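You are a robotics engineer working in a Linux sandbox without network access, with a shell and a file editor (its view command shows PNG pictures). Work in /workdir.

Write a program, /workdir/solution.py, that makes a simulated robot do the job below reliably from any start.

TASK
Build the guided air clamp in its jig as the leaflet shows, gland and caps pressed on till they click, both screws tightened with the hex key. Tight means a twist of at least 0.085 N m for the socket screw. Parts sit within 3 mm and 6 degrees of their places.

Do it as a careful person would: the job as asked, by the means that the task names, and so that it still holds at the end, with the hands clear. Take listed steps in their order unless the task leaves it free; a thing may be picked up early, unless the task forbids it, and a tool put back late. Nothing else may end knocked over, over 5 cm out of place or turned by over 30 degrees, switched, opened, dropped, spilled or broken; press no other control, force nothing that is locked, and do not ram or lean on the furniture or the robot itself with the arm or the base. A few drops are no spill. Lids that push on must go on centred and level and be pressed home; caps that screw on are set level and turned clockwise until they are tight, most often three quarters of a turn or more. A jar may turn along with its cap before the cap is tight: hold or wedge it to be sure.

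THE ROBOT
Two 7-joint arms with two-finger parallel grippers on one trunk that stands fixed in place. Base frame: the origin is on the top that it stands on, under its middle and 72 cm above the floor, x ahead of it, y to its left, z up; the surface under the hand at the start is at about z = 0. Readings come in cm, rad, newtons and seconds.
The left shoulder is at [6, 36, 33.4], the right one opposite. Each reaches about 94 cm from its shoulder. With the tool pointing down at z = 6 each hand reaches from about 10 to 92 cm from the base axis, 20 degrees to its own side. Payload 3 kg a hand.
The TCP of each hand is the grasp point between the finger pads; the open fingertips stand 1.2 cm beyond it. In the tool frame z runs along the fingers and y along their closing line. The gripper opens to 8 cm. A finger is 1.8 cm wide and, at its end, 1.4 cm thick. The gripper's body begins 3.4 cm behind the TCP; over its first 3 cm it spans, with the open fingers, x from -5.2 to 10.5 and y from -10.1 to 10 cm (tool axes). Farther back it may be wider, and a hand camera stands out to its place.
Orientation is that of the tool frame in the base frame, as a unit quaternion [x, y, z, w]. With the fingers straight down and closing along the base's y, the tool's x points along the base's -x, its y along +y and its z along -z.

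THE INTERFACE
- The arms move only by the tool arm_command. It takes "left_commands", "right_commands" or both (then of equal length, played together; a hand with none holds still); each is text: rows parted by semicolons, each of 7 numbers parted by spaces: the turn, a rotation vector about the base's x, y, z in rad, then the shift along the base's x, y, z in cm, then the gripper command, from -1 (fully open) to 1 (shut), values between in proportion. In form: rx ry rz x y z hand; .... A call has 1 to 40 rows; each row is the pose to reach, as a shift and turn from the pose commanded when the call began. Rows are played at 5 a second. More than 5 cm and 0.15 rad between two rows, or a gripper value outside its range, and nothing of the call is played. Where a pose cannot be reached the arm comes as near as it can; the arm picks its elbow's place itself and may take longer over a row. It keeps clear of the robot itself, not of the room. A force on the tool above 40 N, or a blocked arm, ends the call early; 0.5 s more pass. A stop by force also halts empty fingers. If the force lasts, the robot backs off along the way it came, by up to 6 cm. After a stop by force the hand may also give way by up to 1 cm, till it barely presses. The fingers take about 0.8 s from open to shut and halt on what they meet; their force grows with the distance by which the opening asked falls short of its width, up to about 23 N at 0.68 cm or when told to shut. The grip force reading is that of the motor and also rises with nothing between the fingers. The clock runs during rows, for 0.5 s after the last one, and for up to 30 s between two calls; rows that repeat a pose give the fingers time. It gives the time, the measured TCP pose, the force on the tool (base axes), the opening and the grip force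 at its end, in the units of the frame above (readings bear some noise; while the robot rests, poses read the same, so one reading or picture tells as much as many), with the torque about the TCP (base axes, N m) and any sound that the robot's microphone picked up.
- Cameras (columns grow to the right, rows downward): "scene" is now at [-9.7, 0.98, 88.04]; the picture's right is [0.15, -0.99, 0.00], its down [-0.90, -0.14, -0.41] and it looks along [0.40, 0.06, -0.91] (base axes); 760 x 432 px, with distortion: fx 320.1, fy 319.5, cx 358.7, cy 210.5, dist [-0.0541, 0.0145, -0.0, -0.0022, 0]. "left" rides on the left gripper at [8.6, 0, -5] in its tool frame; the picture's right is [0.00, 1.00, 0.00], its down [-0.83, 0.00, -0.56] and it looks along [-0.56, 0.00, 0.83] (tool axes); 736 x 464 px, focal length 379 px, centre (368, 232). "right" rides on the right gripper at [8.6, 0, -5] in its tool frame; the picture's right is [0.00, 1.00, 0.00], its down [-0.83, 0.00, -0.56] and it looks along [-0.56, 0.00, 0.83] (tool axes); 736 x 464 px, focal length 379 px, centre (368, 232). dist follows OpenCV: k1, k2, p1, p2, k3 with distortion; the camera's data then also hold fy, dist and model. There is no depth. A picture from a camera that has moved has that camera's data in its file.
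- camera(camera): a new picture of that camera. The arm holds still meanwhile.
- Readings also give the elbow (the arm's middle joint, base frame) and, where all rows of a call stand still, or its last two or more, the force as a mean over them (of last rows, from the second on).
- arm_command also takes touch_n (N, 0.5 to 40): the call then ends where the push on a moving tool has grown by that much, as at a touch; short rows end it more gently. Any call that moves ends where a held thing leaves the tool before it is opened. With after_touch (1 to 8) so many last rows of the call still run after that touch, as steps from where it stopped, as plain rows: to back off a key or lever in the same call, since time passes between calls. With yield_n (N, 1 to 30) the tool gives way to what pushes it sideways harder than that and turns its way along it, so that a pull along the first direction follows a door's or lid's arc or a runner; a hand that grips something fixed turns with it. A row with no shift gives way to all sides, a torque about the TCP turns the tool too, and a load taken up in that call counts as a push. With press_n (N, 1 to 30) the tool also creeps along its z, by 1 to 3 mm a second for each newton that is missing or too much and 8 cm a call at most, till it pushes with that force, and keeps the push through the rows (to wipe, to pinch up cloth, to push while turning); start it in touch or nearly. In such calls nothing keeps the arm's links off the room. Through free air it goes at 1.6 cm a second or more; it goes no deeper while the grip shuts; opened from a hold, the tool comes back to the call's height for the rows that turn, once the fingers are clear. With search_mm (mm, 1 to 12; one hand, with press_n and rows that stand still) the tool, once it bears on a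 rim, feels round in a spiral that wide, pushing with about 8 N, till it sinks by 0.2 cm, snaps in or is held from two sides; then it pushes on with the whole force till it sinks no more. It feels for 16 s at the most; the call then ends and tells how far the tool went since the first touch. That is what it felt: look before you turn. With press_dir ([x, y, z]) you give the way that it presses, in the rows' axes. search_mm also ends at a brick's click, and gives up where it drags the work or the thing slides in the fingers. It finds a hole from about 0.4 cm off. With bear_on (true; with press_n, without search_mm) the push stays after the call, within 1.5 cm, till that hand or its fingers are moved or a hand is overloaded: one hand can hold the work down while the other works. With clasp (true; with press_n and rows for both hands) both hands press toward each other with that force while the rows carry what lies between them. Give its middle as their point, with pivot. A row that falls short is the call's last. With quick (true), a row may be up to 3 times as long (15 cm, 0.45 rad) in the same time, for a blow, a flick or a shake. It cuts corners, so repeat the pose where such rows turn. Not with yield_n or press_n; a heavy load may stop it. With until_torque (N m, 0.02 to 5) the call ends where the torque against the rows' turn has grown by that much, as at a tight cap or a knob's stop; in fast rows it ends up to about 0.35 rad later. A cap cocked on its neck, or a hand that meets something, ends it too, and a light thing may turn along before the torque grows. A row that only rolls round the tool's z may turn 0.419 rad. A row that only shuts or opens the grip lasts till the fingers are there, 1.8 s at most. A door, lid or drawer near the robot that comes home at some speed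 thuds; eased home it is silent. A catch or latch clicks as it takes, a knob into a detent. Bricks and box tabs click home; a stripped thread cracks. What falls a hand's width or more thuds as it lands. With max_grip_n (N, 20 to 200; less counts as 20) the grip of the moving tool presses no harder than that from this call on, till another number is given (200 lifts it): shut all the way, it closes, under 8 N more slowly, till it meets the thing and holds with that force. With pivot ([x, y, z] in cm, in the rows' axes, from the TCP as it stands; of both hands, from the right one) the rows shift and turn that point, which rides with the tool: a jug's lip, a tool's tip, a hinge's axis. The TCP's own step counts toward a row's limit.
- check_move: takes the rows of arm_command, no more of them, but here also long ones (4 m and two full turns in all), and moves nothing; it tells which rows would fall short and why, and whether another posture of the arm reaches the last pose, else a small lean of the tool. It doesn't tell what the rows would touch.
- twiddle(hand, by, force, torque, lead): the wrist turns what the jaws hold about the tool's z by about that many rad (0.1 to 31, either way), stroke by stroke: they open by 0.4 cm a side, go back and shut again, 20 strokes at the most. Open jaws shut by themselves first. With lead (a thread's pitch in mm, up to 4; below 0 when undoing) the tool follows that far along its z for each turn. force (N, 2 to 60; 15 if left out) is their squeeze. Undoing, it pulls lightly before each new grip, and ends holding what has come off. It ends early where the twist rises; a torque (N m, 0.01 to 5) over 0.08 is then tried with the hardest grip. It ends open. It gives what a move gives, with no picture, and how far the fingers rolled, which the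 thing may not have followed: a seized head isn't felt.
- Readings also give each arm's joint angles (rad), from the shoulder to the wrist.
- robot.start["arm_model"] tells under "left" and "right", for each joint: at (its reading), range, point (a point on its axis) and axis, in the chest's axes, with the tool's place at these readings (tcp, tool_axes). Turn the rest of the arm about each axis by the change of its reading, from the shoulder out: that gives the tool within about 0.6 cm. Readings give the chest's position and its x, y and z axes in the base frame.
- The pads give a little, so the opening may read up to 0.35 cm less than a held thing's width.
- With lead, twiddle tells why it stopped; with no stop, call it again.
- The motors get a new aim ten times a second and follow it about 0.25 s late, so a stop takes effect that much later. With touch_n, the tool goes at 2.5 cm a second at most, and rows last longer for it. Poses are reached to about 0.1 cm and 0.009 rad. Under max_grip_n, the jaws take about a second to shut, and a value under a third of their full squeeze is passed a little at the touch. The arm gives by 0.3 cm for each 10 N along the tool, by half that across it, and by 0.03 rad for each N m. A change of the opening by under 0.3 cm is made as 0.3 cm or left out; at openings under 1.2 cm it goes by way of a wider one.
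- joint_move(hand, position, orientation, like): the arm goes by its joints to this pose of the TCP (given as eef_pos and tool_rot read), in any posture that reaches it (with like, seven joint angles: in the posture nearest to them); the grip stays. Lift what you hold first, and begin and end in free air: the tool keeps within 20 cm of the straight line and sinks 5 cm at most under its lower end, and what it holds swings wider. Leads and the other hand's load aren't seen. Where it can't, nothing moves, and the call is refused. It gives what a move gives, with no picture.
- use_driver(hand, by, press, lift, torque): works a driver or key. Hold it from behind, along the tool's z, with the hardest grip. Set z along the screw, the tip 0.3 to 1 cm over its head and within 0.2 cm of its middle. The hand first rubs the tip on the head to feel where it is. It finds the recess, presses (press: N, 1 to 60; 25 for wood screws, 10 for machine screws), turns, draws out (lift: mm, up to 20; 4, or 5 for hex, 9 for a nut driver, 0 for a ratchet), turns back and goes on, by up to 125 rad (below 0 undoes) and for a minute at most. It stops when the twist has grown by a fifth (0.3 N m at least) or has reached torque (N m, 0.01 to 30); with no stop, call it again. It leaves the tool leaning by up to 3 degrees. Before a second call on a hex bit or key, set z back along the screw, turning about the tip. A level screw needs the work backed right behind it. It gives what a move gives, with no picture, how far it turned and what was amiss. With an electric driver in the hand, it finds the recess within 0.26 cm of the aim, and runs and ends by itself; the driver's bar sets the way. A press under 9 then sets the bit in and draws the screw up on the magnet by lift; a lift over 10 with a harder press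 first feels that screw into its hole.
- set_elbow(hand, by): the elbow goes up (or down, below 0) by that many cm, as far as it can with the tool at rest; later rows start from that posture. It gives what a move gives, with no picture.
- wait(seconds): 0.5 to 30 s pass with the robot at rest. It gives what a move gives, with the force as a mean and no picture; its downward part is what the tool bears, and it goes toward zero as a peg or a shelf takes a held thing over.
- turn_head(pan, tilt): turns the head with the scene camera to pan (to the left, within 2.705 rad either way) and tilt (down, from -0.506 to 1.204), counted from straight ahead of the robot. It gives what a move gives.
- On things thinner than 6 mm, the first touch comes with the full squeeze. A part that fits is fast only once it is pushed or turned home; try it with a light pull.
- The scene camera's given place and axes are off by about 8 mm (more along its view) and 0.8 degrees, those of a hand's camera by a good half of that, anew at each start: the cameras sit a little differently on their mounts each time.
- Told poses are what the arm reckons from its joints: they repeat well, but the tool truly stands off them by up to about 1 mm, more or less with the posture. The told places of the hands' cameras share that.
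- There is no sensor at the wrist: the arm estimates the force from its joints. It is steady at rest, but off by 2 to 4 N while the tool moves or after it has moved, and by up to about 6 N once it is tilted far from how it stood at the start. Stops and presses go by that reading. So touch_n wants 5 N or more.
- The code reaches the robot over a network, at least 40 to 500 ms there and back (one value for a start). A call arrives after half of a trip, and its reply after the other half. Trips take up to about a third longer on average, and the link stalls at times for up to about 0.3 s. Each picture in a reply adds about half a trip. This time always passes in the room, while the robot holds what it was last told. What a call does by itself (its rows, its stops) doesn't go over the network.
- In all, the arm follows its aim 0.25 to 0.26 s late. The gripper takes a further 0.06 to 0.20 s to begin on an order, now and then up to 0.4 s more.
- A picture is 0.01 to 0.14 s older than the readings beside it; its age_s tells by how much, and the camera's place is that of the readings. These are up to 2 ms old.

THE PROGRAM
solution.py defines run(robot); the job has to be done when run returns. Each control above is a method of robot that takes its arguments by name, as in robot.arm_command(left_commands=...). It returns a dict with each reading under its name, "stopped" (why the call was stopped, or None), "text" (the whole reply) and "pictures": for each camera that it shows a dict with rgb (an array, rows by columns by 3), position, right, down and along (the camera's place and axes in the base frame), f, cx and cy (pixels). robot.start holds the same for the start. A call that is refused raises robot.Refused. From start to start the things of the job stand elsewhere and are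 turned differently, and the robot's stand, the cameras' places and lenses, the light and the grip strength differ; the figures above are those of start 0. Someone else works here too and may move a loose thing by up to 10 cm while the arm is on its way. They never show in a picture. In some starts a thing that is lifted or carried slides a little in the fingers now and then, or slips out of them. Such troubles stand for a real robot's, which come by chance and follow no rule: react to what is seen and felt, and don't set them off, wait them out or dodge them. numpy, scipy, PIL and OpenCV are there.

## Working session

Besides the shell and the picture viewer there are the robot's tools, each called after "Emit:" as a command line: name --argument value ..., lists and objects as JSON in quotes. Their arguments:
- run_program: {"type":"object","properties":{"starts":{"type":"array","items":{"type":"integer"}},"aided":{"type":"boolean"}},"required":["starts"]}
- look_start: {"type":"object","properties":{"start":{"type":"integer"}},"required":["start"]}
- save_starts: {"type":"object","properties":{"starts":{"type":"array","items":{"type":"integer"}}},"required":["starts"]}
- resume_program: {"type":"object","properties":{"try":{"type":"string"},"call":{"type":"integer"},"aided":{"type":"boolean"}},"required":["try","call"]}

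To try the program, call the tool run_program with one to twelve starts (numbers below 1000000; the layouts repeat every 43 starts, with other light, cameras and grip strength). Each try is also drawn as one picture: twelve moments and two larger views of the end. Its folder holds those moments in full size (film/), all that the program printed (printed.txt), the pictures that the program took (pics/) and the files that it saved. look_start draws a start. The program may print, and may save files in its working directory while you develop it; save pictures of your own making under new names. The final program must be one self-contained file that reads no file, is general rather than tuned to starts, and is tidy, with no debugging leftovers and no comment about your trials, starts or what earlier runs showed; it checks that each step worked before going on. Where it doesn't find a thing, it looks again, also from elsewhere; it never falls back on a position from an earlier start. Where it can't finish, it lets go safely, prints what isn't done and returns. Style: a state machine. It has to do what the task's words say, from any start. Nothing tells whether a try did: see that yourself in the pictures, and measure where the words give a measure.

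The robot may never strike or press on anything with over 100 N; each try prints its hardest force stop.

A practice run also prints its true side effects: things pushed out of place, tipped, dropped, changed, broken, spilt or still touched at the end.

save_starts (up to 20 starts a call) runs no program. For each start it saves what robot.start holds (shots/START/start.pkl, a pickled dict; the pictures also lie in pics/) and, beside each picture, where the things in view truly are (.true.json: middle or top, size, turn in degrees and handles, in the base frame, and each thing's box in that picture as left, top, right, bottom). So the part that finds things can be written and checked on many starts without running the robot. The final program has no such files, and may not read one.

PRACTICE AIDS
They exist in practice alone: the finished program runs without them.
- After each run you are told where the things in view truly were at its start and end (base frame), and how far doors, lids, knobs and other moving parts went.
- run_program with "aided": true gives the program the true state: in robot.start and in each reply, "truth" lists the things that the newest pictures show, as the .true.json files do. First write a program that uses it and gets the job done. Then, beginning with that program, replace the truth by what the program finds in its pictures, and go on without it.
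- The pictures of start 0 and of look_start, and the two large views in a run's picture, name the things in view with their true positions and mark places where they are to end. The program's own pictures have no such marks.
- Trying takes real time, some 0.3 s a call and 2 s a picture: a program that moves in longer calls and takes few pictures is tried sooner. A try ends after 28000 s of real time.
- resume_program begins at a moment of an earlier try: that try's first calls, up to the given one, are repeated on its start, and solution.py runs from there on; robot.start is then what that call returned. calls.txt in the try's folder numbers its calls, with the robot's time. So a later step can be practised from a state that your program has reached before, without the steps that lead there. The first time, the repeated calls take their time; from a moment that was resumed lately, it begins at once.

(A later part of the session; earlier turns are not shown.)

```bash
cd /workdir && python summ.py 042 | grep -v "SEAT screw None\|SEAT block None" | awk '{k=$0; sub(/\[.*/,"",k)} !(k==p && /REFUSED/); {p=k}'
```

```text
== 042_start10
   c53 body: PLAN body right aside [16. 14. 0.] c12.4! tilt 20 from [11.21 18.58 3.01] grip [1.08 1.3 5
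   c118 ring: PLAN ring left aside [28. 12. 0.] c1.2 tilt 25 from [35.91 0.17 0.45] grip [ 0. -0. 1.75] 
   c168 gland: height 3.79
       search err [-0.01 0.18 -3.68]
   c369 cap: PLAN cap left aside [ 20. -12. 0.] c3.9 tilt 15 from [ 41.65 -15.67 0.76] grip [-0.35 0. 1
   c408 seal: PLAN seal left aside [ 20. -12. 0.] c3.3 tilt 15 from [ 27.54 -39.98 0.32] grip [ 0. -0. 1
   c517 key: depths 5.42 5.35 5.29 5.21 5.12 5.06 5.00 4.94 T-0.03 T0.35 4.87
       depths 5.46 5.39 5.32 5.25 5.18 5.11 5.03 4.97 T0.04 T0.28 T0.2 T0.36 T0.2 T0.37 T0.32 T0.39 4.90
       height 4.69
       search err [ 0.06 0.06 -4.6 ]
   DONE: 
   c676 : END 1342.2
== 042_start13
   c330 seal: PLAN seal left aside [ 16. -14. 0.] c7.8 tilt 15 from [ 8.29 -20.04 0.31] grip [3.89 0. 1.
   c374 block: PLAN block left aside [ 16. -14. 0.] c2.0 tilt 5 from [ 30.67 -34.5 1.53] grip [0. 0. 3.19
       inspect v79 [-0.26 -0. 0.04] [-0. 0.5 0. ] 0.77/149
   c416 screw: sight v87 [ 0.02 0.09 -0. ] [ 0. -0. -0.] 0.54/82 alt
   c436 screw: sight v91 [-0.13 0.14 -0. ] [ 0. 0. -0.] 0.53/47
   c463 key: depths 5.60 5.53 5.47 5.41 5.33 5.25 5.19 5.13 T-0.04 T-0.06 T0.03 T0.31 T0.28 T0.44 5.08
       depths 5.57 5.51 5.42 5.35 5.30 5.21 5.15 5.07 5.02 T0.19 T0.05 T0.02 T0.06 T0.46 5.01
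       height 4.72
       search err [ 0.3 -0.05 -4.62]
   DONE: 
   c627 : END 1180.6
== 042_start24
   c183 rod: height 6.05
       search err [ 0.12 -0.21 -6.11]
   c203 rod: PRINT The rod slipped out of the fingers.
       REFUSED joint_move it found no way there; nothing moved [74.2 21.8 36. ]
       SEEK rod [43.99 25.52 5.2 ] -> (array([-8.7 , 36.16, 0.62]), 'tilt', 92, 'TRUE [44.0, 25.5, 5.6] tilt 0 yaw -92.0') v86
   c322 rod: give_up call 322 t=621
       PRINT Not done: fit the rod, fit the plate, fit the cap, fit the cap, fit the cap, fit the seal, fit the block, fit the screw, fit the screw, tighten a screw, tighten a s
       END 627.9
== 042_start25
   c52 body: PLAN body left aside [20. 12. 0.] c6.1 tilt 55 from [13.63 0.13 3.02] grip [3.23 1.3 5.13]
   c140 gland: height 3.86
       search err [-0.02 -0.08 -3.67]
   c231 rod: height 6.14
       search err [ 0.12 0.1 -6.13]
   c322 cap: REFUSED joint_move it found no way there; nothing moved [ 21.6 -37.4 20.5]
       REFUSED joint_move it found no way there; nothing moved [ 21.6 -37.4 30.5]
   c352 seal: PLAN seal right aside [ 34. -36. 0.] c13.1 tilt 15 from [ 51.39 -30.03 0.29] grip [ 0. -0.
       inspect v75 [ 0. -0. -0.02] [ 0. -0.5 -0. ] 0.04/129
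       sight v76 [-0.01 0.08 -0. ] [ 0. 0. -0.5] 0.10/206
       SEEK seal [ 33.95 -35.98 0.33] -> (array([ 33.79, -35.91, 0.31]), 'tilt', 0, 'TRUE [33.8, -35.9, 0.4] tilt 0 yaw -14.0') v80
   c386 seal: PLAN seal left aside [ 18. -12. 0.] c0.7 tilt 5 from [ 33.79 -35.91 0.31] grip [-0. 0. 1.3
   c410 seal: inspect v88 [-0.01 0.03 -0.03] [-0.1 -0.3 0. ] 0.36/182
   c458 screw: sight v96 [-0.08 0.04 -0. ] [-0. -0. -0.] 0.52/94
   c478 screw: PLAN screw right aside [ 48. -62. 0.] c0.6 tilt 10 from [ 52.38 -39.8 1.88] grip [ 0. -0. 
   c526 key: give_up call 526 t=1030
       PRINT Not done: tighten a screw, tighten a screw, put the key back.
       END 1032.7
== 042_start35
   c212 plate: REFUSED joint_move it found no way there; nothing moved [35. 30. 20.5]
       REFUSED joint_move it found no way there; nothing moved [35. 30. 30.5]
       PRINT Trouble: the right arm does not get there with the plate.
       put_back call 228 t=428
   c476 key: depths 5.48 5.38 5.31 5.24 5.16 5.08 5.03 4.97 T-0.08 T-0.04 T0.3 4.97
       depths 5.29 5.24 5.17 5.11 5.02 4.97 4.89 4.84 T-0.04 T0.13 T0.24 4.77
   DONE: 
   c624 : END 1196.8
== 042_start36
   c53 body: PLAN body left aside [36. 36. 0.] c7.3 tilt 70 from [24.42 28.72 3.04] grip [4.3 1.3 4.96]
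   c183 bush: height 1.42
       search err [ 0.38 -0.04 -1.39]
   c344 seal: PLAN seal left aside [20. -4. 0.] c1.9 tilt 5 from [ 38.65 -23.36 0.35] grip [0. 0. 1.62] 
   c496 screw: SEAT screw 0.5 v93
   c536 key: depths 5.45 5.40 5.32 5.25 5.15 5.10 5.01 4.95 T-0.07 T0.25 T0.33 T0.51 4.89
       depths 5.51 5.41 5.34 5.29 5.22 5.13 5.06 4.97 4.91 5.27 T0.14 T0.15 T0.18 T0.42 5.01
   DONE: 
   c704 : END 1402.3
== 042_start39
   c175 bush: height 1.49
       search err [-0.05 -0.04 -1.5 ]
   c296 cap: sight v62 [-0.18 0.04 -0. ] [-0. -0. 0.] 0.03/89 alt
       SEEK cap [ 48.98 -19.54 0.81] -> (array([ 42.98, -17.26, 0.75]), 'tilt', 0, 'TRUE [43.0, -17.2, 0.8] tilt 0 yaw 76.0') v66
   c333 cap: REFUSED joint_move it found no way there; nothing moved [ 1.6 -13.9 30.5]
       inspect v73 [0.02 0.02 0.02] [-0. -1.6 -0. ] 0.39/66
   c432 screw: SEAT screw 0.53 v87
   c472 key: PRINT The key slipped out of the fingers.
       SEEK key [ 39.05 -21.9 7.03] -> (array([ 44.53, -42.39, 0.42]), 'tilt', 73, '') v103
   c510 key: give_up call 510 t=894
       PRINT Not done: put the key back, tighten a screw, tighten a screw, put the key back.
       END 897.4
== 042_start41
   c52 body: PLAN bush left aside [22. 10. 0.] c0.3 tilt 35 from [33.61 9.24 1.24] grip [0. 0. 3.22] w 
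       height -0.35
   c71 body: PLAN body right aside [ 54. -28. 0.] c10.4! tilt 10 from [12.09 16.78 3.01] grip [-0. 1.3 
   c94 body: height 1.08
       search err [-0.12 -0.15 -1.06]
   c285 plate: PLAN plate left aside [20. 12. 0.] c5.7 tilt 30 from [51.12 8.59 0.59] grip [ 0. -0. 1.64]
       inspect v63 [-0.02 -0. -0.02] [ 0. 0. -0.] 0.07/109
       sight v64 [-0.45 0.22 -0. ] [-0. -0. -3.6] 0.30/168 alt
       SEEK plate [19.97 12. 0.6 ] -> (array([19.56, 12.23, 0.6 ]), 'tilt', 0, 'TRUE [19.5, 12.2, 0.6] tilt 0 yaw -25.0') v68
   c502 key: depths 5.45 5.38 5.31 5.25 5.19 5.11 5.05 4.98 4.89 T-0.1 T0.26 5.06
       depths 5.44 5.35 5.28 5.21 5.16 5.09 5.00 4.95 4.88 T0.02 T0.07 T0.3 5.07
   DONE: 
   c661 : END 1514.2
== 042_start44
   c208 rod: height 6.09
       search err [-0.16 -0.13 -0.11]
       search err [-0.23 -0.04 -0.99]
       inspect v52 [-0.03 -0. -0.01] [ 0. -0.1 0. ] 0.54/96
       height 5.94
       search err [-0.19 0.11 -0.9 ]
       search err [-0.28 0.94 -4.99]
       SEAT rod None v53
       SEAT rod None v54
       SEEK rod [35.02 2.97 6.74] -> (array([40.93, 15.62, 0.5 ]), 'tilt', 89, 'TRUE [39.8, 16.4, 0.5] tilt 90 yaw -129.0') v58
   c252 rod: inspect v61 [ 0.03 0. -0.13] [ 0. 0.1 -0. ] 0.29/83
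   c272 plate: height 2.17
       search err [-0.24 -0.02 -0.65]
       search err [ 0.39 0.28 -0.05]
       inspect v66 [-0.07 -0. -0.04] [-0. 6.2 0. ] 0.95/104
       height 2.12
       search err [ 0.07 -0.04 -0.63]
       search err [-0.06 -0.25 -0.07]
       inspect v67 [-0.1 0. -0.05] [ 0. 7.6 -0. ] 0.98/104
       height 2.10
       search err [-0.24 -0.02 -0.58]
       search err [ 0.3 0.2 -0.06]
       PRINT Trouble: the plate does not go in.
       put_back call 311 t=712
   c321 plate: height 1.36
       search err [ 0.29 -0.01 -0.11]
       search err [0.11 0.13 0. ]
       inspect v73 [-0.17 -0. -0.07] [-0. 8.2 0.1] 1.00/104 alt
       height 2.08
       search err [ 0.08 0. -0.76]
       search err [ 0.13 -0.07 -0.03]
       inspect v74 [-0.13 -0. -0.06] [0. 4.8 0. ] 0.94/106 alt
       height 2.08
       search err [ 0.07 0.14 -0.61]
       search err [-0.01 -0.03 -0.22]
       PRINT Trouble: the plate does not go in.
       put_back call 354 t=859
       inspect v75 [-0.12 0. -0.05] [-0. 4.4 -0. ] 0.35/144 alt
       height 0.95
   c364 plate: height 2.08
       search err [ 0.01 -0.12 -0.84]
       search err [ 0.04 -0.16 -0.02]
       inspect v80 [-0.15 0. -0.06] [-0. 11. 0.1] 0.93/104
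       height 2.09
       search err [-0.02 -0.13 -0.84]
       search err [ 0.02 0.1 -0.05]
       inspect v81 [-0.14 -0. -0.08] [ 0. 5.7 -0. ] 1.00/106 alt
       height 2.08
       search err [ 0.04 -0.08 -0.76]
       search err [ 0.23 -0.04 -0.03]
       PRINT Trouble: the plate does not go in.
       put_back call 397 t=975
       inspect v82 [-0.01 -0. -0.02] [ 0. 2.1 -0. ] 0.25/107
       height 0.72
   c407 plate: height 2.12
       search err [-0.09 -0.16 -0.88]
       search err [0.51 0.15 0.05]
       inspect v87 [-0.14 0. -0.06] [-0.1 10.7 0.3] 0.94/104
       height 2.13
       search err [-0.1 -0.07 -0.81]
       search err [ 0.05 -0.2 -0.06]
       inspect v88 [-0.14 -0. -0.07] [0. 4.8 0. ] 0.99/106 alt
       height 2.11
       search err [ 0.04 -0.14 -0.76]
       search err [-0.14 0.14 -0.08]
       PRINT Trouble: the plate does not go in.
       put_back call 440 t=1093
       height 0.63
       sight v90 [0.13 0.04 0. ] [ 0. 0. -0.7] 0.52/163 alt
   c450 plate: SEEK key [ 43.96 -27.1 7.42] -> (array([ 45.48, -27.75, 10.64]), 'tilt', 1, '') v95
   c462 plate: height 2.11
       search err [-0.03 -0.05 -0.85]
       search err [ 0.16 -0.15 -0.06]
       inspect v99 [-0.15 0. -0.06] [-0. 11.2 0.2] 0.92/104
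       height 2.10
       search err [ 0.01 -0.11 -0.82]
       search err [ 0.15 -0.09 -0.04]
       inspect v100 [-0.13 -0. -0.08] [0. 5.3 0. ] 0.84/106 alt
       height 2.11
       search err [ 0.03 -0.09 -0.83]
       search err [0.2 0.18 0.01]
       PRINT Trouble: the plate does not go in.
       give_up call 494 t=1227
       PRINT Not done: fit the plate, fit the cap, fit the cap, fit the cap, fit the seal, fit the block, fit the screw, fit the screw, tighten a screw, tighten a screw, put the
       END 1244.2
== 042_start9
    REFUSED joint_move it found no way there; nothing moved [ 7.1 -7.5 16.5]: 
    PRINT Trouble: the left arm was stopped on its way.
   c73 body: PRINT Trouble: the left arm was stopped on its way.
   c74 body: PRINT Trouble: the left arm was stopped on its way.
   c75 body: PRINT Trouble: the left arm was stopped on its way.
   c76 body: PRINT Trouble: the left arm was stopped on its way.
   c77 body: REFUSED joint_move it found no way there; nothing moved [35. 37. 22.3]
       height 1.17
       search err [ 0.03 0.14 -1.2 ]
   c104 piston: REFUSED joint_move it found no way there; nothing moved [22.2 33.1 25.9]
       REFUSED joint_move it found no way there; nothing moved [22.2 33.1 25.9]
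   c216 rod: give_up call 216 t=402
       PRINT Not done: fit the rod, fit the rod, fit the plate, fit the cap, fit the cap, fit the cap, fit the seal, fit the block, fit the screw, fit the screw, tighten a screw
       END 403.7
```

```bash
cd /workdir && wc -l src/*.py && cat src/k_job.py
```

```text
    66 src/a_geom.py
   121 src/b_shape.py
   125 src/c_view.py
    59 src/d_parts.py
    63 src/e_kin.py
    93 src/f_room.py
   270 src/g_plan.py
   116 src/h_arm.py
   195 src/i_find.py
   288 src/j_room.py
   555 src/k_job.py
   100 src/x_dev.py
   145 src/x_exp.py
    40 src/x_test_arm.py
  2236 total


# ----------------------------------------------------------------- the job

class Step:
    """A part, the place in the body's frame where it is let go, and the length of its way in."""

    def __init__(self, kind, seat, lead, clicks=False, falls=0.0):
        self.kind, self.seat, self.lead, self.clicks, self.falls = kind, upright(*seat), lead, clicks, falls
        self.name = "fit the " + kind
        self.tries = 0


class Tightening:
    """A screw to tighten, at its place in the body's frame."""

    def __init__(self, x):
        self.kind, self.name, self.tries = "key", "tighten a screw", 0
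        self.head = upright(x, -2, 5.85)


def leaflet_steps():
    stow = Step("key", (0, 0, SOCKET), 4.6)
    stow.name = "put the key back"
    return ([Step("body", (0, 0, 0), 1.2), Step("piston", (0, 1.3, 0.8), 5.2), Step("ring", (0, 1.3, 5.8), 5.4, falls=3.7),
             Step("gland", (0, 1.3, 5.1), 6.2, clicks=True)]
            + [Step("bush", (x, 1.3, 4.4), 1.6) for x in (3, -3)]
            + [Step("rod", (x, 1.3, 0.8), 6.1) for x in (3, -3)]
            + [Step("plate", (0, 1.3, 9), 2.2)]
            + [Step("cap", (x, 1.3, 10.2), 1.0, clicks=True) for x in (0, 3, -3)]
            + [Step("seal", (0, -2, 2.1), 0.9), Step("block", (0, -2, 2.8), 0.4)]
            + [Step("screw", (x, -2, 3.3), 1.3, falls=1.25) for x in (3, -3)]
            + [Tightening(x) for x in (3, -3)] + [stow])


BODY_IN_JIG = upright(0, -0.3, 0.8)
TIGHT_TIP = 5.25  # the key's tip is below this height on the body once a screw is down
TIGHT_TWIST = 0.25  # N m; well over what is asked, as the reading is noisy
STROKE = 5 * np.pi / 3
DABS = [(ahead, side) for sides in ((0,), (0.18, -0.18)) for ahead in (0, 0.2, -0.2, 0.4, -0.4) for side in sides]
MAX_TRIES = 10


class Job:
    """The state machine: each state does its piece of work and returns the next state."""

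    def __init__(self, robot):
        self.robot, self.room = robot, Room(robot)
        self.steps = leaflet_steps()
        self.lost = []  # kinds to look for, each with its last known place
        self.plan = None
        self.misses = 0
        self.home = False  # whether the part in hand has been felt to go all the way in

    @property
    def step(self):
        return self.steps[0]

    @property
    def arm(self):
        return self.room.active

    @property
    def wanted(self):
        return [thing for thing in self.room.all(self.step.kind) if not thing.fitted]

    @property
    def base(self):
        """The thing that the step's part goes into, and the frame of its seat."""
        if self.step.kind == "key" and isinstance(self.step, Step):
            holder = self.room.all("key holder")[0]
            return holder, holder.pose
        jig = self.room.all("jig")[0]
        return jig if self.step.kind == "body" else self.room.all("body")[0], jig.pose @ BODY_IN_JIG

    def run(self, state):
        while state:
            try:
                state = state()
            except Dropped:
                state = self.note_drop
            except (Trouble, self.robot.Refused) as trouble:
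                print("Trouble: %s." % trouble)
                self.step.tries += 1
                state = None if state == self.give_up else self.back_off if self.step.tries < MAX_TRIES else self.give_up

    # Taking stock

    def survey(self):
        room = self.room
        for arm in room.arms:
            arm.move(raised(arm.pose, max(0, 38 - arm.pose[2, 3])))
        for height in (42, 50):
            views = room.overview(height)
            room.table = table_outline(views)
            leaflet = room.add("leaflet", find_leaflet(views, room.things, room.table)[1])
            matches = room.finder("jig", views).search()
            if matches and matches[0][0] > 0.5:
                break
            room.things.remove(leaflet)
        else:
            return self.give_up
        jig = room.add("jig", upright(*matches[0][1][:2, 3], 0, wrap(yaw_of(matches[0][1]) + np.pi / 2, np.pi) - np.pi / 2))
        for arm in room.arms[::-1]:
            close = room.views_of_jig(arm, jig)
            arm.mount, pose, share = calibrate(close, jig.pose)
            jig.pose = pose if share > 0.6 else jig.pose
            views += close
            for view in views:
                if view.side == arm.side:
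                    view.pose = view.told @ arm.mount
        leaflet.pose = room.finder("leaflet", views[:8], leaflet).climb(leaflet.pose, 0.5, (0, 1, 5))[1]
        for kind in room.take_stock(views):
            if not room.seek(kind, jig.middle, views, 12):
                self.lost.append((kind, jig.middle))
        for rack in room.all("rod rack"):
            for x in (-3, 3):
                room.add("rod", rack.pose @ upright(x, 0, SOCKET))
        return self.choose

    def lose(self, things):
        for thing in things:
            self.room.things.remove(thing)
            self.lost.append((thing.kind, thing.middle))
        return self.search

    def search(self):
        """Looks for what has been moved or has fallen."""
        self.lost = [(kind, near) for kind, near in self.lost if not self.room.seek(kind, near)]
        return self.choose

    def note_drop(self):
        arm, plan = self.arm, self.plan
        thing, arm.held = arm.held, None
        print("The %s slipped out of the fingers." % thing.kind)
        thing.pose = upright(*arm.load[:2, 3])
        if plan.seated and isinstance(self.step, Step) and np.hypot(*(arm.load - plan.place.part)[:2, 3]) < 2:
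            self.let_go(-self.base[1][:3, 1])
            return self.check_seat
        self.lose([thing])
        return self.back_off

    def back_off(self):
        """Takes the hand up out of the way."""
        arm = self.arm
        if not arm.held and arm.width < 1:
            arm.grip(min(8, arm.opening + 0.8))
        height = HOVER - arm.load[2, 3] if arm.held else 22 - arm.pose[2, 3]
        if height > 1:
            arm.rise(height)
        return self.put_back if arm.held else self.search

    # Fetching a part

    def choose(self):
        if not self.steps:
            return self.finish
        self.step.tries += 1
        if not self.wanted or self.step.tries > MAX_TRIES:
            return self.give_up
        if isinstance(self.step, Tightening) and not self.wanted[0].standing:
            self.steps.insert(0, leaflet_steps()[-1])
        return self.plan_move

    def plan_move(self):
        step = self.step
        seat = self.base[1] @ (raised(step.head, 0.6) if isinstance(step, Tightening) else step.seat)
        self.plan = Planner(self.room).toward(self.wanted, seat)
        return self.approach if self.plan else self.give_up

    def approach(self):
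        """Goes over the part; a cramped place for it is first tried with the empty hand."""
        room, arm, thing = self.room, self.plan.arm, self.plan.thing
        arm.width = self.plan.grip.opening
        for stance in [self.plan.place] * bool(self.plan.place.cramped) + [self.plan.pick]:
            if not room.travel(arm, stance.hover, stance.above) or not arm.reaches(stance.tool):
                arm.shunned.append(stance.tool)
                return self.plan_move
        near = [other for other in room.things if other.kind in SITES and not other.fitted
                and np.linalg.norm(other.middle - thing.middle) < 18]
        moved = room.gone(arm.look(), near)
        return self.lose(moved) if moved else self.grasp

    def sight(self, thing):
        """Fits the thing in a new picture; tells whether it is there."""
        view = self.room.screen(self.arm.look(), thing)
        fits = [fit_edges([view], thing.kind, thing.pose)]
        if fits[0][1] < 0.7:
            fits.append(fit_edges([view], thing.kind, thing.pose, (24, 16, 12, 8, 6, 4, 3, 2, 1.5), 0.6))
        pose, share = max(fits, key=lambda fit: fit[1])
        if share > 0.45:
            thing.pose = pose
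        return share > 0.45

    def grasp(self):
        arm, grip, thing = self.arm, self.plan.grip, self.plan.thing
        thing.pose = self.plan.pick.part
        tips = carried(self.plan.pick.tool[None], grip.fingers)[0, :, 2].min()
        top = apply(thing.pose, np.vstack(thing.shape.corners))[:, 2].max()
        if not arm.move(raised(self.plan.pick.tool, max(2.0, top - tips + 1))) or not self.sight(thing):
            self.lose([thing])
            return self.back_off
        if grip.width > 7:
            self.straddle(thing, grip)
        else:
            tool = thing.pose @ grip.tool
            arm.move(raised(tool, 0.8), touch_n=8) and arm.feel(tool, 8, 0.2)
            if np.linalg.norm(arm.pose[:3, 3] - tool[:3, 3]) > 0.3:
                arm.shunned.append(tool)
                self.lose([thing])
                return self.back_off
        arm.grip(0)
        if not grip.width - 0.4 < arm.opening < (grip.opening - 0.1 if grip.spare else grip.width + 0.2):
            self.lose([thing])
            return self.back_off
        arm.held, arm.in_hand = thing, inverse(arm.pose) @ thing.pose
        arm.in_hand[1, 3] = inverse(grip.tool)[1, 3]
        self.misses, self.home = 0, False
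        return self.lift

    def straddle(self, thing, grip):
        """Gets the open fingers round a part as long as they are wide: one tip goes down first and nudges it along."""
        arm = self.arm

        def leaning(angle, slide, height):
            tip = np.array([4 * side, 0, 0.08])
            rotation = turn([0, angle * side, 0])
            return thing.pose @ frame(tip - rotation @ tip + (slide * side, 0, height), rotation) @ grip.tool

        for side in (1, -1) * 3:
            for _ in range(6):
                if arm.opening < 7.995:
                    arm.grip(7)
                    arm.grip(8)
            arm.move(leaning(0.055, 0.25, 0.9))
            arm.play([leaning(0.055, 0.25, 0.6)] + [leaning(0.055, 0.25 - 0.1 * k, 0.33) for k in (0, 0, 1, 2, 3, 4)]
                     + [leaning(0.055 * (1 - k / 8), -0.15 - 0.006 * k, 0.33) for k in range(1, 9)]
                     + [leaning(0, -0.2, height) for height in (0.2, 0.1, 0, 0)], touch_n=25)
            if arm.pose[2, 3] - leaning(0, 0, 0)[2, 3] < 0.2:
                thing.pose = thing.pose @ frame((-0.2 * side, 0, 0))
                return
            arm.move(leaning(0, 0, 2.5))
            if not self.sight(thing):
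                break
        self.lose([thing])
        raise Trouble("the fingers do not go round the %s" % thing.kind)

    def lift(self):
        arm = self.arm
        if not arm.rise(self.plan.pick.hover[2, 3] - arm.pose[2, 3]):
            raise Trouble("the %s does not come free" % arm.held.kind)
        return self.carry

    def carry(self):
        arm, place = self.arm, self.plan.place
        if not self.room.travel(arm, place.hover, place.above) or not arm.reaches(place.tool):
            arm.shunned.append(place.tool)
            raise Trouble("the %s arm does not get there with the %s" % (arm.side, arm.held.kind))
        if not self.plan.seated:
            return self.set_down
        return self.aim_key if isinstance(self.step, Tightening) else self.insert

    # Putting a part down

    def put_back(self):
        """Takes the held part back to where it came from."""
        self.plan = Plan(self.arm.held, self.plan.pick, self.plan.pick, False)
        return self.carry

    def lower(self, part, lead, beyond=0.35):
        """Feels the held part down to a pose by a way in of that length; returns how high above it the part stays."""
        arm, deep = self.arm, lead > 1.8
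        goal = arm.holding_at(part)
        if arm.move(raised(goal, lead + 0.3)) and (not deep or arm.feel(raised(goal, lead - 1.2))):
            arm.feel(raised(goal, -beyond), 6 + 2 * deep, 0.1 + 0.1 * deep)
        return arm.load[2, 3] - part[2, 3]

    def work_in(self, part, lead, slack):
        """Lowers the held part into a hole, feeling round for it where it catches; tells whether it went in."""
        self.lower(part, lead)
        for _ in range(2):
            if self.arm.load[2, 3] - part[2, 3] > slack:
                self.arm.press(10, search_mm=3)
        return self.arm.load[2, 3] - part[2, 3] < slack

    def dab_in(self, part, lead):
        """A screw swivels in the fingers if its tip is dragged, so its hole is sought by dabbing."""
        arm = self.arm
        across = unit(arm.pose[:3, 1] * (1, 1, 0))
        for ahead, side in DABS:
            aim = shifted(part, ahead * np.cross(UP, across) + side * across)
            if self.lower(aim, lead, 0) < lead - 0.35:
                arm.feel(arm.holding_at(aim), 10)
                return True
            arm.move(raised(arm.pose, part[2, 3] + lead + 0.3 - arm.load[2, 3]))
        return False

    def set_down(self):
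        arm, thing, part = self.arm, self.arm.held, self.plan.place.part
        depth = floor_at(part[:3, 3], self.room.others(thing)) - part[2, 3]
        arm.move(arm.holding_at(raised(part, max(0.8, depth) + 1.7)))
        self.inspect(arm.look())
        if depth > 1.5:
            self.work_in(part, depth, 0.6)
        else:
            self.lower(part, 0.8)
        thing.pose = shifted(arm.load, UP * (part[2, 3] - arm.load[2, 3]))
        self.let_go(-arm.pose[:3, 2] * (1, 1, 0))
        there = self.sight(thing)
        arm.rise(self.plan.place.hover[2, 3] - arm.pose[2, 3])
        return self.choose if there else self.lose([thing])

    def let_go(self, away):
        """Opens and goes up; fingers that cannot open wider than the part first slide off it sideways."""
        arm = self.arm
        arm.held = None
        arm.grip(self.plan.grip.opening)
        if self.plan.grip.width > 7:
            arm.feel(shifted(arm.pose, unit(away) * 2.6), 15, 0.15)
            arm.move(shifted(arm.pose, unit(away) * 1.4 + UP * 2))
        else:
            arm.rise(3)

    # Fitting a part

    def inspect(self, view):
        """Measures how the part sits in the fingers, where it may have slid or turned."""
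        arm = self.arm
        arm.held.pose = arm.load
        self.room.screen(view, arm.held)
        down = view.tool[2, :3] * (-1, 0, -1)
        fits, expected = [], 0
        for slide, pitch in ((0, 0), (0.3, 0), (0, 0.1), (0, -0.1), (0.65, 0), (0.3, 0.2), (0.3, -0.2)):
            start = frame(down * slide, turn([0, pitch, 0])) @ arm.in_hand
            values, share, count = align(
                lambda change: [(view, arm.held.shape, view.tool @ frame(change[:3], turn(change[3:])) @ start, view.pose)],
                [0.15, 0.03, 0.15, 0.005, 0.05, 0.005], (8, 6, 4, 3, 2, 1.5, 1.5))
            expected = expected or max(count, 30)
            fits.append((share * min(1, count / expected) - 0.13 * bool(fits), frame(values[:3], turn(values[3:])) @ start))
            if share > 0.8:
                break
        share, pose = max(fits, key=lambda fit: fit[0])
        if share > 0.4:
            arm.in_hand = pose

    def measure_work(self, view):
        """The small move that takes the work from where it is thought to be to where the view shows it."""
        arm, (base, _) = self.arm, self.base
        fitted = [thing for thing in self.room.others(base) if thing.fitted and base.kind == "body"]
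        shape, middle, fits = base.shape, UP * base.shape.height, []
        for thing in fitted:
            shape = shape.joined(thing.shape, apply(inverse(base.pose), thing.pose[:3, 3]))
        if arm.held:
            arm.held.pose = arm.load
        self.room.screen(view, base, *fitted)
        for reaches in ((6, 4, 3, 2, 1.5, 1.5), (16, 12, 8, 6, 4, 3, 2, 1.5)):
            fits.append(align(lambda change: [(view, shape, nudge(base.pose, change, middle), view.pose)],
                              [0.15, 0.15, 0.08, 0.003, 0.003, 0.015], reaches))
            if fits[-1][1] > 0.65:
                break
        values, share, _ = max(fits, key=lambda fit: fit[1])
        return nudge(base.pose, values * (share > 0.4), middle) @ inverse(base.pose)

    def insert(self):
        arm, step, part = self.arm, self.step, self.plan.place.part
        beside_tower = step.kind in ("seal", "block")
        over = shifted(part, UP * 2.5 - 4 * self.base[1][:3, 1]) if beside_tower else raised(part, step.lead + 1.1)
        if not arm.move(arm.holding_at(over)):
            raise Trouble("something is in the way of the %s" % step.kind)
        view = arm.look()
        self.inspect(view)
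        part = self.measure_work(view) @ part
        if step.kind in ROUNDS:
            part = spun(part, yaw_of(inverse(part) @ arm.load))
        if beside_tower:
            arm.move(arm.holding_at(raised(part, 2.5)))
        arm.sounds.clear()
        if self.dab_in(part, step.lead) if step.kind == "screw" else self.work_in(part, step.lead, 0.6 if step.clicks else 0.32):
            return self.click if step.clicks else self.release
        self.misses += 1
        arm.rise(part[2, 3] + step.lead + 2.5 - arm.load[2, 3])
        if self.misses >= 3:
            raise Trouble("the %s does not go in" % step.kind)
        return self.insert

    def click(self):
        for force in (28, 30):
            self.arm.press(force)
            if "snap" in "".join(self.arm.sounds):
                return self.release
        return self.press_with_fingertips

    def press_with_fingertips(self):
        """Lets the part go and presses on its top: on a cap's middle, or on both sides of the piston rod."""
        arm, step, thing = self.arm, self.step, self.arm.held
        part = arm.load
        self.let_go(UP)
        arm.grip(1.3 if step.kind == "gland" else 0)
        tips = carried(arm.pose[None], self.plan.grip.fingers)[0]
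        tips = tips[tips[:, 2] < tips[:, 2].min() + 0.1, :3].mean(0)
        arm.move(shifted(arm.pose, apply(part, UP * thing.shape.height) + UP * 0.5 - tips))
        arm.press(30, 15)
        arm.rise(3)
        self.home = "snap" in "".join(arm.sounds)
        return self.check_seat

    def release(self):
        self.home = True
        self.let_go(-self.base[1][:3, 1])
        return self.check_seat

    def seen_in_seat(self, view, thing):
        """How high over its seat the view shows the part; None if it does not show it there."""
        if view is None:
            return None
        seat = self.measure_work(view) @ thing.pose
        if thing.kind == "ring":
            # It lies in the bore's shade, where only its redness tells it from the metal round it.
            inner, outer = (view.redness(apply(seat, circle(0, 0, diameter, 3.9)[0])) for diameter in (2.0, 3.3))
            return 0.0 if inner > outer + 0.17 else None
        self.room.screen(view, thing)
        fits = []
        for height in (0, 0.5):
            start = raised(seat, height)
            values, share, count = align(lambda change: [(view, thing.shape, shifted(start, change), view.pose)],
                                         [0.08, 0.08, 0.15], (6, 4, 3, 2, 1.5))
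            fits.append((share * (count > 25) - 0.2 * height, height + values[2]))
        share, height = max(fits)
        return height if share > 0.5 else None

    def check_seat(self):
        """Looks whether the part is in its seat, if need be a second time from above."""
        room, arm, step, thing = self.room, self.arm, self.step, self.plan.thing
        thing.pose = raised(self.plan.place.part, -step.falls)
        height = None if step.kind == "ring" else self.seen_in_seat(arm.look(), thing)
        arm.rise(self.plan.place.hover[2, 3] - arm.pose[2, 3])
        if height is None:
            aside = -self.base[1][:2, 1] * 6 * (step.kind != "ring")
            height = self.seen_in_seat(room.look_at(thing.middle, aside, 29), thing)
        if height is None:
            if not self.home:
                return self.lose([thing])
            room.things.remove(thing)
            if room.seek(thing.kind, thing.middle, looks=3):
                return self.choose
            room.things.append(thing)
        elif not self.home and (height > 0.3 or step.clicks):
            thing.pose = raised(thing.pose, height)
            return self.choose
        thing.fitted = step.kind != "key"
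        self.steps.pop(0)
        return self.choose

    # Tightening

    def aim_key(self):
        """Measures key and work from in front of the tower, then brings the key's tip over the screw's head."""
        arm, (_, body) = self.arm, self.base
        arm.move(arm.holding_at(upright(*apply(body @ self.step.head, (0, -7, 1.6)), yaw_of(arm.load))))
        facing = yaw_of(body) - np.pi / 2 - yaw_of(arm.pose)
        middle = arm.free_turn - STROKE / 2
        self.roll(middle + np.clip(wrap(facing - middle), -STROKE / 2, STROKE / 2))
        view = arm.look()
        self.inspect(view)
        # The camera hardly sees a lean of the key toward it, so after each miss the tip is sought elsewhere.
        arm.in_hand[0, 3] += (0, 0.2, -0.2, 0.4, -0.4)[self.misses % 5]
        body = self.measure_work(view) @ body
        self.floor, self.head, self.depths = body[2, 3], (body @ self.step.head)[:3, 3], []
        for height in (1.6, 0.6):
            arm.move(arm.holding_at(upright(*(self.head + UP * height), yaw_of(arm.load))))
        return self.stroke

    def roll(self, angle, pace=0.4, **options):
        """Turns the key about the upright line through its tip."""
        arm = self.arm
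        for step in (pace, 0.145):
            shares = np.linspace(0, 1, int(np.ceil(abs(angle) / step)) + 1)[1:]
            poses = [nudge(arm.pose, np.r_[0, 0, 0, UP * angle * share], arm.in_hand[:3, 3]) for share in shares]
            try:
                return arm.play(poses + poses[-1:] * (not options), **options) if poses else True
            except self.robot.Refused:
                continue
        raise Trouble("the wrist does not turn")

    def draw_out(self):
        """Eases the key within the socket's play and lifts it out."""
        arm = self.arm
        for ease in (0.14, -0.07, 0.14, -0.21):
            self.roll(ease, 0.07)
            if arm.feel(raised(arm.pose, self.head[2] + 0.55 - arm.load[2, 3]), 8, 0.25) \
                    or arm.load[2, 3] > self.head[2] + 0.3:
                return
        raise Trouble("the key sticks in the screw")

    def stroke(self):
        """Turns the wrist back, sets the key into the socket and turns it as far as the wrist or the screw goes."""
        arm = self.arm
        self.roll(arm.free_turn)
        idle, loaded, yaw = [arm.twist], -np.inf, yaw_of(arm.load)
        arm.move(arm.holding_at(upright(*self.head[:2], arm.load[2, 3], yaw)))
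        idle.append(arm.twist)
        arm.feel(arm.holding_at(upright(*self.head[:2], self.head[2] - 1.4, yaw)), 5, 0.2)
        free = self.roll(-STROKE, 0.22, press_n=6, until_torque=0.4)
        self.depths.append(arm.load[2, 3] - self.floor)
        for _ in range(8 if not free and self.depths[-1] < TIGHT_TIP else 0):
            if loaded - np.mean(idle) < TIGHT_TWIST + 0.1:
                self.roll(-0.03)
                loaded = arm.twist
        self.draw_out()
        if loaded - np.mean(idle + [arm.twist]) > TIGHT_TWIST:
            screw = min(self.room.all("screw"), key=lambda thing: np.linalg.norm(thing.middle - self.head))
            screw.pose = raised(screw.pose, -0.65)
            self.steps.pop(0)
            return self.next_with_key
        if len(self.depths) > 3 and min(self.depths[-3:]) > min(self.depths[:-3]) - 0.04 \
                or len(self.depths) > 1 and min(self.depths) > 5.7:
            self.misses += 1
            if self.misses > 5:
                raise Trouble("the key does not drive the screw")
            arm.rise(1.5)
            return self.aim_key
        return self.stroke

    def next_with_key(self):
        arm, pick = self.arm, self.plan.pick
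        self.misses = 0
        if isinstance(self.step, Tightening):
            arm.rise(1.5)
            return self.aim_key
        arm.rise(HOVER - arm.load[2, 3])
        self.plan = Plan(arm.held, pick, pick, True)
        return self.carry

    # Ending

    def finish(self):
        print("The clamp is built, both screws are tight and the key is back in its holder.")

    def give_up(self):
        """Sets down what the hand holds, where it came from if the arm gets there, and lifts the hand."""
        arm = self.arm
        print("Not done: %s." % ", ".join(step.name for step in self.steps))
        if arm.held:
            pick = self.plan.pick
            arm.rise(max(0, HOVER - arm.load[2, 3]))
            self.room.travel(arm, pick.hover, pick.above)
            arm.feel(raised(arm.pose, -arm.load[2, 3] - 1), 6, 0.6)
            arm.held = None
            arm.grip(min(8, arm.opening + 1))
        arm.rise(max(0, 26 - arm.pose[2, 3]))


def run(robot):
    job = Job(robot)
    job.run(job.survey)
```

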